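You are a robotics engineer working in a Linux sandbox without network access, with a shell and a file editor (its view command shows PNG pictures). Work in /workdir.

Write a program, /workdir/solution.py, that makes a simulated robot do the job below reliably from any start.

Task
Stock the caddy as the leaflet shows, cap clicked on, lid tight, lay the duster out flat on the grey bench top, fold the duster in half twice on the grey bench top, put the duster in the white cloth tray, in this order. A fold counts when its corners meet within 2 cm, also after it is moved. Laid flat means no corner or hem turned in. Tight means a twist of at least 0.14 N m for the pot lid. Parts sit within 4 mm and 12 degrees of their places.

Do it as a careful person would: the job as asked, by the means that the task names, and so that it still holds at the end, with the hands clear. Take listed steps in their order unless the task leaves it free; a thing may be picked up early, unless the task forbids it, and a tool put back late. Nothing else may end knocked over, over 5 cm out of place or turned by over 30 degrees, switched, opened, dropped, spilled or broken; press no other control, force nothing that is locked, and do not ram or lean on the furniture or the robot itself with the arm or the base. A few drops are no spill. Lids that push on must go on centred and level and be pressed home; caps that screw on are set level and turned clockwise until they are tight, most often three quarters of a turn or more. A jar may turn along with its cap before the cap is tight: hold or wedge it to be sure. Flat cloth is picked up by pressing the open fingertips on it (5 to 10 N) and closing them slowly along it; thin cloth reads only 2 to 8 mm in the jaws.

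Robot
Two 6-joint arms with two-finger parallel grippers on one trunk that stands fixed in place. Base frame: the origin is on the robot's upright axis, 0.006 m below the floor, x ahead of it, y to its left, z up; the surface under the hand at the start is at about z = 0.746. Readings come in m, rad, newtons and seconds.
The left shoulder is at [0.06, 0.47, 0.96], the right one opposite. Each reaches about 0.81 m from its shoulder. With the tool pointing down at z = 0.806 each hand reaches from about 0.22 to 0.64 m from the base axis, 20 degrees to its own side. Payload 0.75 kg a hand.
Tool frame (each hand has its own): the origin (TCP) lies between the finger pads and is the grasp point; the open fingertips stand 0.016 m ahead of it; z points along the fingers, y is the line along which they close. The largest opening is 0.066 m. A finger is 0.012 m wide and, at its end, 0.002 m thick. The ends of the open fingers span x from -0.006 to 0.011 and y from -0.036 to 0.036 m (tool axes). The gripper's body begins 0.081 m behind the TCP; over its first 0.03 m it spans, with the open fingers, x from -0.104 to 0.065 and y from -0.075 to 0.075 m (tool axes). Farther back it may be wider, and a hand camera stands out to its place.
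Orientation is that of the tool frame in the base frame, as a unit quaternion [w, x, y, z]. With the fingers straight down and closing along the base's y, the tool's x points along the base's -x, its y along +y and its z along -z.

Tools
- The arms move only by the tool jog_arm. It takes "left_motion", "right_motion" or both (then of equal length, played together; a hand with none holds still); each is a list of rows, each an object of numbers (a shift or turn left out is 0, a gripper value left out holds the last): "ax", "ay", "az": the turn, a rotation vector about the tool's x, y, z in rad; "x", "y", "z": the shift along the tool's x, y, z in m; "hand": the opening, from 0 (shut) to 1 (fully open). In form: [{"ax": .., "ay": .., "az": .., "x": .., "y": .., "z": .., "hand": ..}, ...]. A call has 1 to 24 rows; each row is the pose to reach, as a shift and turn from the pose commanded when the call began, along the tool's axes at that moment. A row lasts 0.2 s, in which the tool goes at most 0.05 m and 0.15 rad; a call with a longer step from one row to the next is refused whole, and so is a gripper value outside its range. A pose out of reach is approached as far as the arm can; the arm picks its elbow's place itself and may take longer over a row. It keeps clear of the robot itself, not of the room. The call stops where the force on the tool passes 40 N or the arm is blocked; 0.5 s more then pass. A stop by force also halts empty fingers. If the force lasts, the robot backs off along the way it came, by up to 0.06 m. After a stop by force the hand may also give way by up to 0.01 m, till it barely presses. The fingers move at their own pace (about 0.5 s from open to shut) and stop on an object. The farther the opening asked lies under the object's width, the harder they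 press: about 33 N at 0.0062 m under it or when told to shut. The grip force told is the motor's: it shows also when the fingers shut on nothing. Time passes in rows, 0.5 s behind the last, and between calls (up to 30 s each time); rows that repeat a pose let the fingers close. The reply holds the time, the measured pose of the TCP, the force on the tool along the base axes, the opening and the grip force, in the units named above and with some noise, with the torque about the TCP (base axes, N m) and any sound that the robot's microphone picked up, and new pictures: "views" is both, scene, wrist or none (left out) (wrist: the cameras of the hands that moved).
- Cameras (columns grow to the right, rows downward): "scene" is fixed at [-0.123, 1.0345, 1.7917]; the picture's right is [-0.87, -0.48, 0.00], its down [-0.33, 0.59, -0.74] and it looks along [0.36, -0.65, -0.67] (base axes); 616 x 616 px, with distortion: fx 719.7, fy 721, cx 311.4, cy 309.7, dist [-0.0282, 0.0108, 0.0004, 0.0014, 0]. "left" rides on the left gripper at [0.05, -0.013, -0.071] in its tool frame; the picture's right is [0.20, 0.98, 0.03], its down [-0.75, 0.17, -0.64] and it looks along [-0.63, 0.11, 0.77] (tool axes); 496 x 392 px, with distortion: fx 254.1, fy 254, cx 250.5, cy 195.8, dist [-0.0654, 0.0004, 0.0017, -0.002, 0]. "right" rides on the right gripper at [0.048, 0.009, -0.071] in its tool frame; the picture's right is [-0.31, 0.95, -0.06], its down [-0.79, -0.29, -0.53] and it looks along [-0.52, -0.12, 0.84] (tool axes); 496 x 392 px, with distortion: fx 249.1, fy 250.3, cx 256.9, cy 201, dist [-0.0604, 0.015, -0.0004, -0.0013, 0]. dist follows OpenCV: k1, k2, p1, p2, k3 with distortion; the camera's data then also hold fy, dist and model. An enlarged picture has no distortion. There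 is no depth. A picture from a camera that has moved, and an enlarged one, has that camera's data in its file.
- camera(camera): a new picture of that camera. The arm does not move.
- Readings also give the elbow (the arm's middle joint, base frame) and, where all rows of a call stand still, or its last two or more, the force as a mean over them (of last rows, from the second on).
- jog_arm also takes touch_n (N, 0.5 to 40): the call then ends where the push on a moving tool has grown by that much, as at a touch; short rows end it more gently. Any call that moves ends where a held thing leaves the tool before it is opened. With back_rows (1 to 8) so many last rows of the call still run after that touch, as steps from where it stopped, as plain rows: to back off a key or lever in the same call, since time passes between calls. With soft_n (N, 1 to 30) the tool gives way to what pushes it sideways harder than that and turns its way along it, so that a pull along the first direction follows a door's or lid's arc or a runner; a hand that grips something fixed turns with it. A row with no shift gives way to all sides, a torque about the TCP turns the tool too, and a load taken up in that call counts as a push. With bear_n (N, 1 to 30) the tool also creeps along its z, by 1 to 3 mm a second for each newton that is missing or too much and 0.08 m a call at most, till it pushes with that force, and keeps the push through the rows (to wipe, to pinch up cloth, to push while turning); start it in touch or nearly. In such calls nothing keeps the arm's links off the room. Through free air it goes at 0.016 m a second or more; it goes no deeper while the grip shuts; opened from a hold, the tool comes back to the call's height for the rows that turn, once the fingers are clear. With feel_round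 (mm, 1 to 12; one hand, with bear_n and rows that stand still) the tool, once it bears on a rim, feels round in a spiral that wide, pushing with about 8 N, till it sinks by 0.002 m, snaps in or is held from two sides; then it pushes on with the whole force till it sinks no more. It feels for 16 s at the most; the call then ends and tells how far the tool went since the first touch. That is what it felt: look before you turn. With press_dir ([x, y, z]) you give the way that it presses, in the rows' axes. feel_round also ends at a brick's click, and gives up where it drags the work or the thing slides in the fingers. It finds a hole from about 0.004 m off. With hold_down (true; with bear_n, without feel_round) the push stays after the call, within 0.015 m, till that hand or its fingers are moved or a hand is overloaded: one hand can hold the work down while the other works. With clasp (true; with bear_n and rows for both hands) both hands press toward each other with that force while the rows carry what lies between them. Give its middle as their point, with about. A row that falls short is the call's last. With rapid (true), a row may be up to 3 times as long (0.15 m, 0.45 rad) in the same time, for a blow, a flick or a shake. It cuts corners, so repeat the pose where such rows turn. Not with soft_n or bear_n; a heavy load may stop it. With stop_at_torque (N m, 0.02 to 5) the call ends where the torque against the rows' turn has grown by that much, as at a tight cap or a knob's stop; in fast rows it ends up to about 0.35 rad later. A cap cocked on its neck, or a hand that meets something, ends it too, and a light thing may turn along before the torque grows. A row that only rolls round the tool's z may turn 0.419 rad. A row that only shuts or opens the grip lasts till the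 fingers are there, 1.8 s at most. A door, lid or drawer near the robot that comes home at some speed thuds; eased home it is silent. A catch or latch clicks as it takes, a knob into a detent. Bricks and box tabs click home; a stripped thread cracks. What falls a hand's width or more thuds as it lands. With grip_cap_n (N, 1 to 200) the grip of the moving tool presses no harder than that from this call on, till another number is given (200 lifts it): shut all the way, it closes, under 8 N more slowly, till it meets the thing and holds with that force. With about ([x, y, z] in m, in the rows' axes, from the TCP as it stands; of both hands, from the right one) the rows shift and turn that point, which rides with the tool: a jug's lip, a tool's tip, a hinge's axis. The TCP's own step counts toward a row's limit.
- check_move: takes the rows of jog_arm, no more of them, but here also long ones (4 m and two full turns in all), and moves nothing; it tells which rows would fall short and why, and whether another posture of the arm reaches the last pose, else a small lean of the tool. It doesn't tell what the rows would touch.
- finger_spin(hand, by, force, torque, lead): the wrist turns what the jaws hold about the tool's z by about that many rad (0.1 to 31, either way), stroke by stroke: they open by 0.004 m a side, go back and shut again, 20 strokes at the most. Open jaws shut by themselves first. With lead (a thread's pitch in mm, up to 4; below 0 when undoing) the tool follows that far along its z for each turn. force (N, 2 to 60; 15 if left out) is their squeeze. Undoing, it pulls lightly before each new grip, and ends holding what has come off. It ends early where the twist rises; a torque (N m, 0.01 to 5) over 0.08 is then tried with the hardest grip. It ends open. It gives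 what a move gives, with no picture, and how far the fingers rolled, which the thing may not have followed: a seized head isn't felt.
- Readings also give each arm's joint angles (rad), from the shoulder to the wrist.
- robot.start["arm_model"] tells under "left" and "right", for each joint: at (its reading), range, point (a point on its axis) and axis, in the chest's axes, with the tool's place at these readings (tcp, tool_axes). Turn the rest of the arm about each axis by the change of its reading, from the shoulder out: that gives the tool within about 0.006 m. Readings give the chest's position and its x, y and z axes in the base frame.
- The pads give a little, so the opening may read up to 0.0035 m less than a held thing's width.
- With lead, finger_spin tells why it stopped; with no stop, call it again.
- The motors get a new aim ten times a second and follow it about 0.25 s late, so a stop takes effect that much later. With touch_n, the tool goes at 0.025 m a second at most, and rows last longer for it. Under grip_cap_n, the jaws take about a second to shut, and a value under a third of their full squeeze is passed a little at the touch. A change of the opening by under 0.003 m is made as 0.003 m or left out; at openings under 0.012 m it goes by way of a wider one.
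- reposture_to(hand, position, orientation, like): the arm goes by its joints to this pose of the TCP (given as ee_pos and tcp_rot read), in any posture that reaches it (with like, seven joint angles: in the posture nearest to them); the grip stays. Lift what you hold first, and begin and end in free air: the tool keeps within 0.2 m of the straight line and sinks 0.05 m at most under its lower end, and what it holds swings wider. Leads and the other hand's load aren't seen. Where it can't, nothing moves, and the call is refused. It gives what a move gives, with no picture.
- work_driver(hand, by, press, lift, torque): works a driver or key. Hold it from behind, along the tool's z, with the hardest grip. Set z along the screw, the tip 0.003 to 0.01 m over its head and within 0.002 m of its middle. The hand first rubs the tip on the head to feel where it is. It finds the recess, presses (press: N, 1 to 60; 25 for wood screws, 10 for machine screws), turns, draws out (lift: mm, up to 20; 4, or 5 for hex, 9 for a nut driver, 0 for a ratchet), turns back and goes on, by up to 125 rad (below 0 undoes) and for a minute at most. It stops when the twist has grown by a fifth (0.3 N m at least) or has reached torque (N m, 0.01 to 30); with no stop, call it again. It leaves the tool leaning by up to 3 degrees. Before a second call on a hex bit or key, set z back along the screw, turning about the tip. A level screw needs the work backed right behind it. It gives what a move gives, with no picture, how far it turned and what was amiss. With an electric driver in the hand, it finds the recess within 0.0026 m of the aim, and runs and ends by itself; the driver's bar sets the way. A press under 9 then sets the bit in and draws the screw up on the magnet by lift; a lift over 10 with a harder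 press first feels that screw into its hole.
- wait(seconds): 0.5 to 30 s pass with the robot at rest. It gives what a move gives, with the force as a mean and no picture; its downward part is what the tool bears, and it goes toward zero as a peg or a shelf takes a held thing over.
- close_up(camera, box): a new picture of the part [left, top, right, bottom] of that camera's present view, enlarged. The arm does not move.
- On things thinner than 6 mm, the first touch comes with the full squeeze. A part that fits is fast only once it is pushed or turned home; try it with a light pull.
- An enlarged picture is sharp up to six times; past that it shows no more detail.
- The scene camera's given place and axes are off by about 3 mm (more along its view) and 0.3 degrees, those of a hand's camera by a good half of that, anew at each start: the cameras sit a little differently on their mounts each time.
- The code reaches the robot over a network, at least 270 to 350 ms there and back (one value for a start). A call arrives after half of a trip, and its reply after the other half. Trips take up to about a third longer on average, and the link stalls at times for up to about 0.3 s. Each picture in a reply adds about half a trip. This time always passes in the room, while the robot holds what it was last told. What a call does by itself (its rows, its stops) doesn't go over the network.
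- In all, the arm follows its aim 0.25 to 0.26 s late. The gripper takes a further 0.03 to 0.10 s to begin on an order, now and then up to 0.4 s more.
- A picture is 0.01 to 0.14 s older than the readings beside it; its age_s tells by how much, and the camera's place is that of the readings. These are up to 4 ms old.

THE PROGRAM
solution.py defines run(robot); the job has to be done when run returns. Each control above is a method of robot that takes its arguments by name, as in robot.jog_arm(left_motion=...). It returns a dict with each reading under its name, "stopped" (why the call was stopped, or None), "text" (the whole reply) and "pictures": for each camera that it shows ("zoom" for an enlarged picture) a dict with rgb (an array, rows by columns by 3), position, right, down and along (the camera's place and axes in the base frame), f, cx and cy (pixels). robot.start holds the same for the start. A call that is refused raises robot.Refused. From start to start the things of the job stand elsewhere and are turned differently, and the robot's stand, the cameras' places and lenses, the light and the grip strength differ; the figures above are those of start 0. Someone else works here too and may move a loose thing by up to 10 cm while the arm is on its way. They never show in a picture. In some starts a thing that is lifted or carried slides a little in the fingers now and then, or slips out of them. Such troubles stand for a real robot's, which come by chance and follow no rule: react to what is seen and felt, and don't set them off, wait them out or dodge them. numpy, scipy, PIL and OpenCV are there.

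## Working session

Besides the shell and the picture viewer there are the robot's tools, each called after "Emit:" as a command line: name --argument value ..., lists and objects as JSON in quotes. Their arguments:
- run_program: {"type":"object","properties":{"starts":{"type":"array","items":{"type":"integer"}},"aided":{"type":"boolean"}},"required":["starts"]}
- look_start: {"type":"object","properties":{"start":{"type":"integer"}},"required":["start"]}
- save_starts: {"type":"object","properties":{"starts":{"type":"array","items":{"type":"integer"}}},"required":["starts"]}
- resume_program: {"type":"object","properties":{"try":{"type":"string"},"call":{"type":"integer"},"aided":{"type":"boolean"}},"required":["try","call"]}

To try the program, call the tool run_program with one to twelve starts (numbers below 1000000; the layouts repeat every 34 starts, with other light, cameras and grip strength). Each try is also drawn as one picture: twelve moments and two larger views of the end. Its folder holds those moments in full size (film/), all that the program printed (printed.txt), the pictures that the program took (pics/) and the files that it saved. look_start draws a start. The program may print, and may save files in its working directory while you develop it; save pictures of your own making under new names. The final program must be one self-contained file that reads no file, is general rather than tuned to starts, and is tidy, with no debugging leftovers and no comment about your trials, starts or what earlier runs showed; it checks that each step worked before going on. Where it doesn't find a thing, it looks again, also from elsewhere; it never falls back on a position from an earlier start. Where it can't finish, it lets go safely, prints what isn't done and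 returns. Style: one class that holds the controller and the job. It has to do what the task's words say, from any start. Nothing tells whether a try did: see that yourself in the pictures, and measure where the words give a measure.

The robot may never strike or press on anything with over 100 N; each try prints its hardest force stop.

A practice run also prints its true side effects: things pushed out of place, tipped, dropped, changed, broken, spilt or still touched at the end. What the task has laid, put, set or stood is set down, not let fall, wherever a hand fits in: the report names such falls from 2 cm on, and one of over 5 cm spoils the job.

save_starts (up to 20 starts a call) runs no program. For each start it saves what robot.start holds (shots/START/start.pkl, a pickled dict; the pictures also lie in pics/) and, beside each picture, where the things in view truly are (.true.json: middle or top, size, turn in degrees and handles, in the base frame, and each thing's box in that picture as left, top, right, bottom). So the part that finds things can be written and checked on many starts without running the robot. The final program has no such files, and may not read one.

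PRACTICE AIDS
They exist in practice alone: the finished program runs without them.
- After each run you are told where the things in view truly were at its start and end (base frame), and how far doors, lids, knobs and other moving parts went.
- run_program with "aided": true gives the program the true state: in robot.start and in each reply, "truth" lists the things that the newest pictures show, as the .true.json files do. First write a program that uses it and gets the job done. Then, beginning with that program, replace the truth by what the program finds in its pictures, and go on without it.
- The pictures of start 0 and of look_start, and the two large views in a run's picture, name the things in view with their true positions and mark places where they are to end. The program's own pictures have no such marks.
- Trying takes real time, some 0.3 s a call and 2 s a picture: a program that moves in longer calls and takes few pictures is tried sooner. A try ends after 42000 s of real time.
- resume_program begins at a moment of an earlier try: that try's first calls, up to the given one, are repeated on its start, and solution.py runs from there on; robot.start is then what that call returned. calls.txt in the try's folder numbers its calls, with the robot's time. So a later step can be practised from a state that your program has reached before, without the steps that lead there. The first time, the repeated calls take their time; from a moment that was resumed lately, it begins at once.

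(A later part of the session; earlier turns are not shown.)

View /workdir/tmp/o.png

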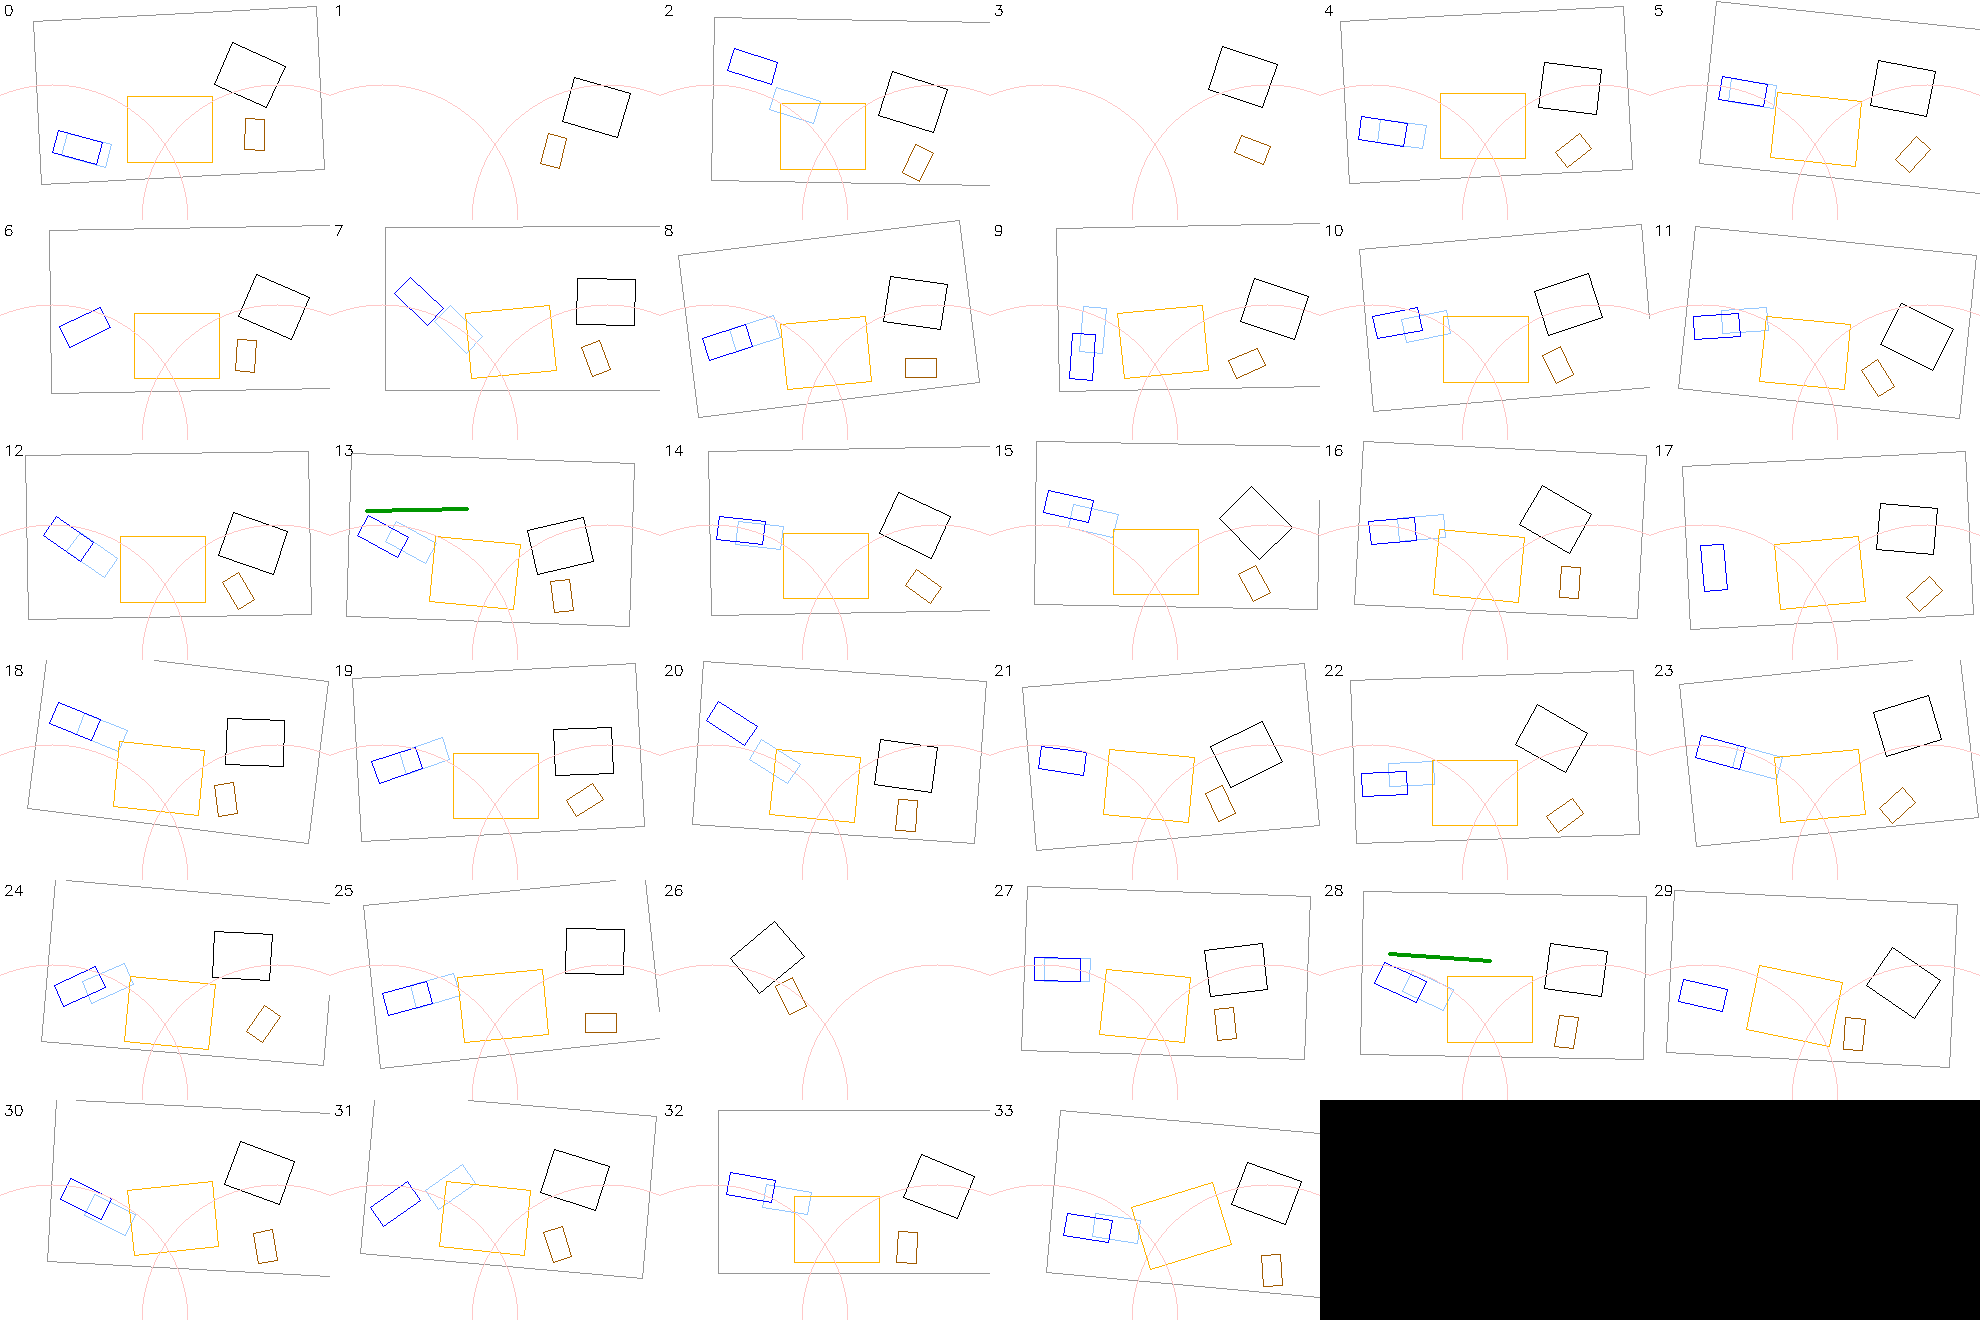

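```bash
cd /workdir && cp -r src src_bak_075 && cat dev/ed.py && python - <<'EOF'
from dev.ed import *
s=open('src/70_cloth.py').read()
a=s.index("    def put_away(self):")
s=s[:a]+'''    def towpath(self, crease, via):
        """The poses of the folded duster's crease as it is towed by way of a place into the middle of the tray."""
        middle = self.place["tray"][:3, 3]
        way = unit(middle - via)
        for _ in range(3):
            stops = np.array([crease[:3, 3], carry(crease, 0.04 * EX), via, middle + DUSTER_SIZE[1] / 4 * way])
            gone = np.r_[0, np.cumsum(length(np.diff(stops, axis=0)))]
            spots = np.transpose([np.interp(np.linspace(0, gone[-1], 40), gone, column) for column in stops.T])
            poses = [crease]
            for spot in spots[1:]:
                way = unit(spot - carry(poses[-1], -V.get("trail", 0.12) * EX))
                poses.append(pose(about_z(bearing(way)), spot))
        return poses

    def put_away(self, rim):
        """Take the folded duster by its last crease and draw it over the rim into the tray."""
        tray, frame = self.place["tray"], self.frame_of(rim, self.place["duster"][:3, 0])
        hand, crease = self.nearer_hand(tray[:3, 3]), frame @ pose(np.eye(3), self.size_of(rim, frame)[0] / 2 * EX)
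        vias = tray[:3, 3] + np.vstack([far * heading(np.arange(48) * np.pi / 24) for far in (0.08, 0.13, 0.18, 0.23)])
        paths = [self.towpath(crease, via) for via in vias
                 if length(flat(via - SHOULDER[hand])) < 0.72 and unit(tray[:3, 3] - via) @ unit(via - crease[:3, 3]) > 0]
        heights = 0.008 + V.get("th", 0.04) * ramp(np.arange(40), -1, 4) * ramp(np.arange(40), 39, 33)
        for path in sorted(paths, key=lambda path: abs(path[-1][:3, 0] @ tray[:3, 1]) + 30 * length(path[20][:3, 3] - path[19][:3, 3])):
            moves = [shifted(stop, height * UP) @ inverse(crease) for stop, height in zip(path, heights)]
            stance = self.stance(hand, carry(crease, (0.006 - V["tw"]) * EX), crease[:3, 0], [shifted(move, 0.008 * UP) for move in moves[3::4]])
            if stance:
                break
        else:
            raise RuntimeError("the tray is out of reach")
        self.note('tow', path[-1][:3, 0] @ tray[:3, 1], [p[:2, 3] for p in path[::13]], 'lean', np.arccos(-stance[1][2, 2]))  #D
        tips = self.take_aim({hand: stance[1]}, rim)[hand]
        ways, tilted = {hand: crease[:3, 0]}, {hand: pose(turn(V.get("tt", 0.12) * crease[:3, 1]) @ tips[:3, :3], tips[:3, 3] + 0.005 * UP)}
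        self.touch_down(self.raised(tilted, 0.002, ways, V["tw"] / 2), V["tw"], 0.025)
        self.gather(tilted, V["tw"], 3.0, ways)
        self.snap('gripped', frame[:3, 3], (0.3, 0.2, 0.04))  #D
        self.place["duster"] = pose(path[-1][:3, :3], tray[:3, 3])
        self.sweep([{hand: move @ shifted(tips, 0.005 * UP)} for move in moves[:28]], 0.016)
        self.snap('towing', self.tips(hand)[:3, 3] - 0.05 * UP, (0.3, 0.35, 0.06))  #D
        self.sweep([{hand: move @ shifted(tips, 0.005 * UP)} for move in moves[28:]], 0.016)
        self.check_hold([hand])
        self.play({hand: [self.aim[hand]] * 3}, {hand: 0.045})
        self.sweep([self.raised({hand: self.tips(hand)}, 0.08)], touching=False)
'''
a=s.index("    def find_tray(self):")
s=s[:a]+'''    @staticmethod
    def side_hold(hand, frame, size, angle, flip, out=0.0, height=0.0):
        """The pose of fingertips that hold a strip by the side of its far end, as that turns over by an angle."""
        inward, (back, depth) = SENSE[hand] * EY, V.get(hand, SIDE_GRIP[hand])
        along = unit(inward + 0.25 * EX)
        rotation = (about_y(-angle) @ turn(-SENSE[hand] * 0.77 * np.cos(angle) * EX)
                    @ np.column_stack([np.cross(flip * UP, along), flip * UP, along]))
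        return frame @ pose(rotation, (size[0] / 2 - back) * np.cos(angle) * EX - (size[1] / 2 - depth + out) * inward
                            + (0.002 + height + 0.003 * angle + V.get("H", 0.12) * np.sin(angle)) * UP)

    def fold_over(self, rim):
        """Take the far end of the once folded duster from both sides and turn it over onto the near end."""
        frame = self.frame_of(rim, EX)
        size, angles, width = self.size_of(rim, frame), np.linspace(0, np.pi, 13), 0.028
        flips = {hand: max((-1, 1), key=lambda flip: min(joint_room(self.posture(
            hand, self.side_hold(hand, frame, size, angle, flip) @ pose(np.eye(3), -TIPS))) for angle in angles)) for hand in HANDS}
        frames = dict.fromkeys(HANDS, frame)

        def holds(angle, out=0.0, height=0.0, hands=HANDS):
            return {hand: self.side_hold(hand, frames[hand], size, angle, flips[hand], out, height) for hand in hands}

        for hand, tips in self.take_aim(holds(0.0), rim).items():
            frames[hand] = tips @ inverse(holds(0.0)[hand]) @ frame
        upper = {hand: flips[hand] * tips[:3, 1] for hand, tips in holds(0.0).items()}
        self.sweep([self.raised(holds(0.0, 0.038, 0.008), 0.0, upper, width / 2)], 0.015, dict.fromkeys(HANDS, width), False)
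        self.sweep([self.raised(holds(0.0, out), 0.0, upper, width / 2) for out in (0.03, 0.0)], 0.006)
        self.stroke(holds(0.0), np.r_[np.linspace(width, 0, 6), 0], 0.0, upper)
        self.look('left'); self.note(' SNAP ', self.own(), [self.width(h) for h in HANDS], [(self.tips(h) - holds(0.0)[h])[:3, 3] * 1000 for h in HANDS])  #D
        self.check_hold(HANDS)
        self.place["duster"] = shifted(frame, -size[0] / 4 * frame[:3, 0])
        self.sweep([holds(angle) for angle in angles[1:10]], 0.014)
        self.snap('mid', self.place["duster"][:3, 3], (0.25, 0.2, 0.1))  #D
        for hand in HANDS: self.look(hand); self.note(' SNAP ')  #D
        self.sweep([holds(angle) for angle in angles[10:]], 0.014)
        self.check_hold(HANDS)
        self.snap('down', self.place["duster"][:3, 3], (0.25, 0.2, 0.03))  #D
        if V.get("pin", 3.0): self.press([holds(np.pi, 0.0, -0.004, ["right"])] * 2, 0.0, V.get("pin", 3.0))
        for hand, opening in zip(HANDS, (V.get("open", 0.014), 0.022)):
            self.play({hand: [self.aim[hand]] * 3}, {hand: opening})
            self.sweep([holds(np.pi, V.get("out", 0.04), 0.004, [hand]), holds(np.pi, 0.08, 0.07, [hand])], 0.012, touching=False)

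'''+s[a:]
s=s.replace("    def swivel(self","""    @staticmethod
    def size_of(rim, frame):
        return 2 * np.abs(carry(inverse(frame), rim_box(rim))).mean(0)

    def swivel(self""")
s=s.replace('self.place["duster"] = pose(np.eye(3), (rim.min(0) + rim.max(0)) / 2)','self.place["duster"] = pose(self.place["duster"][:3, :3], (rim.min(0) + rim.max(0)) / 2)')
open('src/70_cloth.py','w').write(s)
sub('src/10_head.py','HEM_INSET = 0.03\n','HEM_INSET = 0.03\nSIDE_GRIP = {"left": (0.035, 0.022), "right": (0.025, 0.014)}\n')
sub('src/10_head.py','''z - REST_PLATE[2])
''','''z - REST_PLATE[2])
        elif name == "tray":
            gaps[2] = np.clip(-np.maximum(*gaps[:2]) - 0.004, gaps[2], z - 0.004)
''')
EOF
cat > tmp/x1.py <<'EOF'
STATE='/workdir/runs/062_start17/state_488_fold1.pkl'
def experiment(j):
    V.update(next_variant())
    rim=j.see_duster()
    j.swivel(rim,j.frame_of(rim,EY),pose(about_z(-.04),[.42,.0,j.level]));j.mark('turned')
    j.fold_over(j.see_duster())
    rim=j.see_duster();j.snap('end',j.place['duster'][:3,3],(.2,.2,.02));j.mark('fold2')
    j.put_away(rim)
    j.see_duster();j.snap('end',j.place['duster'][:3,3],(.25,.25,.02))
EOF
cat > tmp/queue.txt <<'EOF'
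tw=.056
EOF
python build.py tmp/x1.py
```

```text
def sub(f,a,b,n=1):
    f='/workdir/src/'+f if '/' not in f else f
    s=open(f).read();assert a in s,(f,a);open(f,'w').write(s.replace(a,b,n))
def put(f,name,text):
    """replace the function or method `name` by text"""
    import re
    f='/workdir/src/'+f if '/' not in f else f
    s=open(f).read();m=re.search(r'^( *)(@staticmethod\n *)?def '+name+r'\(',s,re.M);assert m,(f,name)
    e=re.compile(r'\n+(?= {0,%d}\S)'%len(m[1])).search(s,m.end())
    open(f,'w').write(s[:m.start()]+text.strip('\n')+(s[e.start():] if e else '\n'))
```

Emit:
resume_program --try "062_start17" --call 488 --aided true

```text
start 17: the program ran to its end; ended at 1001 s after 24 calls; force stops 0; side effects: polishing cloth is still touched; picture: runs/076_start17/film.png
truly, at the start (base frame, m): care caddy middle [0.447, 0.421, 0.752], turned -176.0 degrees; spray can middle [0.344, 0.3, 0.787], turned -62.0 degrees; grease pot middle [0.417, 0.064, 0.763], turned -90.0 degrees; oil bottle middle [0.582, 0.212, 0.787], turned -16.0 degrees; wire brush middle [0.379, -0.407, 0.75], turned -100.0 degrees; brass rod middle [0.337, -0.397, 0.753], turned -137.0 degrees; polishing stone middle [0.29, -0.384, 0.749], turned -136.0 degrees; can cap middle [0.518, 0.177, 0.75], turned -3.0 degrees; pot lid middle [0.34, -0.014, 0.743], turned 128.0 degrees; duster middle [0.508, -0.099, 0.755], its own corners [[0.42, -0.053, 0.737], [0.438, -0.172, 0.737], [0.585, -0.078, 0.737], [0.544, 0.025, 0.737]], 28% lying open; grey bench top top [0.559, -0.054, 0.737], turned -87.0 degrees; white cloth tray top [0.609, -0.384, 0.741], turned -95.0 degrees; cloth tray middle [0.609, -0.384, 0.749], turned -95.0 degrees; tool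 rest middle [0.337, -0.456, 0.743], turned -137.0 degrees
truly, at the end (base frame, m): care caddy middle [0.447, 0.422, 0.752], turned -177.0 degrees; spray can middle [0.511, 0.407, 0.794], turned -41.0 degrees; grease pot middle [0.389, 0.399, 0.77], turned 146.0 degrees; oil bottle middle [0.453, 0.404, 0.794], turned 2.0 degrees; wire brush middle [0.509, 0.456, 0.799], turned -177.0 degrees; brass rod middle [0.45, 0.453, 0.799], turned 21.0 degrees; polishing stone middle [0.386, 0.45, 0.794], turned 93.0 degrees; can cap middle [0.511, 0.407, 0.838], turned 19.0 degrees; pot lid middle [0.389, 0.399, 0.793], turned -70.0 degrees; duster middle [0.424, 0.006, 0.74], its own corners [[0.593, 0.045, 0.742], [0.251, 0.066, 0.743], [0.25, 0.076, 0.737], [0.601, 0.046, 0.738]], 47% lying open; grey bench top top [0.559, -0.054, 0.737], turned -87.0 degrees; white cloth tray top [0.609, -0.384, 0.741], turned -95.0 degrees; leaflet middle [0.776, 0.287, 0.869], turned -87.0 degrees; cloth tray middle [0.609, -0.384, 0.749], turned -95.0 degrees
Traceback (most recent call last):
  File "solution.py", line 2574, in run
    try: experiment(job)
         ~~~~~~~~~~^^^^^
  File "solution.py", line 2590, in experiment
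    j.fold_over(j.see_duster())
    ~~~~~~~~~~~^^^^^^^^^^^^^^^^
  File "solution.py", line 2340, in fold_over
    self.check_hold(HANDS)
    ~~~~~~~~~~~~~~~^^^^^^^
  File "solution.py", line 2059, in check_hold
    raise RuntimeError("the duster slipped out of the fingers")
RuntimeError: the duster slipped out of the fingers
```

```bash
cd /workdir && C=6 W=330 tmp/g.sh 076 | grep -v '^\[492' | tail -40
```

```text
VARIANT tw=.056
[504 980.8] cloth area 0.497 sides [357. 135. 355. 136.] dent 4 | (0.51, 17) [[599, 63, 5], [248, 69, 6], [246, 78, 0], [601, 71, 1]] ('GAP', [9, 11, 351, 355, 353, 353])
[512 1000.0]  SNAP  [[590, 45, 5], [248, 68, 6], [247, 78, 0], [598, 46, 1]] [0.0008, 0.0] [array([-1.54, -4.75,  2.99]), array([0.1 , 4.04, 3.3 ])]
[512 1000.0] Traceback (most recent call last):
  File "solution.py", line 2574, in run
    try: experiment(job)
         ~~~~~~~~~~^^^^^
  File "solution.py", line 2590, in experiment
    j.fold_over(j.see_duster())
    ~~~~~~~~~~~^^^^^^^^^^^^^^^^
  File "solution.py", line 2340, in fold_over
    self.check_hold(HANDS)
    ~~~~~~~~~~~~~~~^^^^^^^
  File "solution.py", line 2059, in check_hold
    raise RuntimeError("the duster slipped out of the fingers")
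RuntimeError: the duster slipped out of the fingers
```

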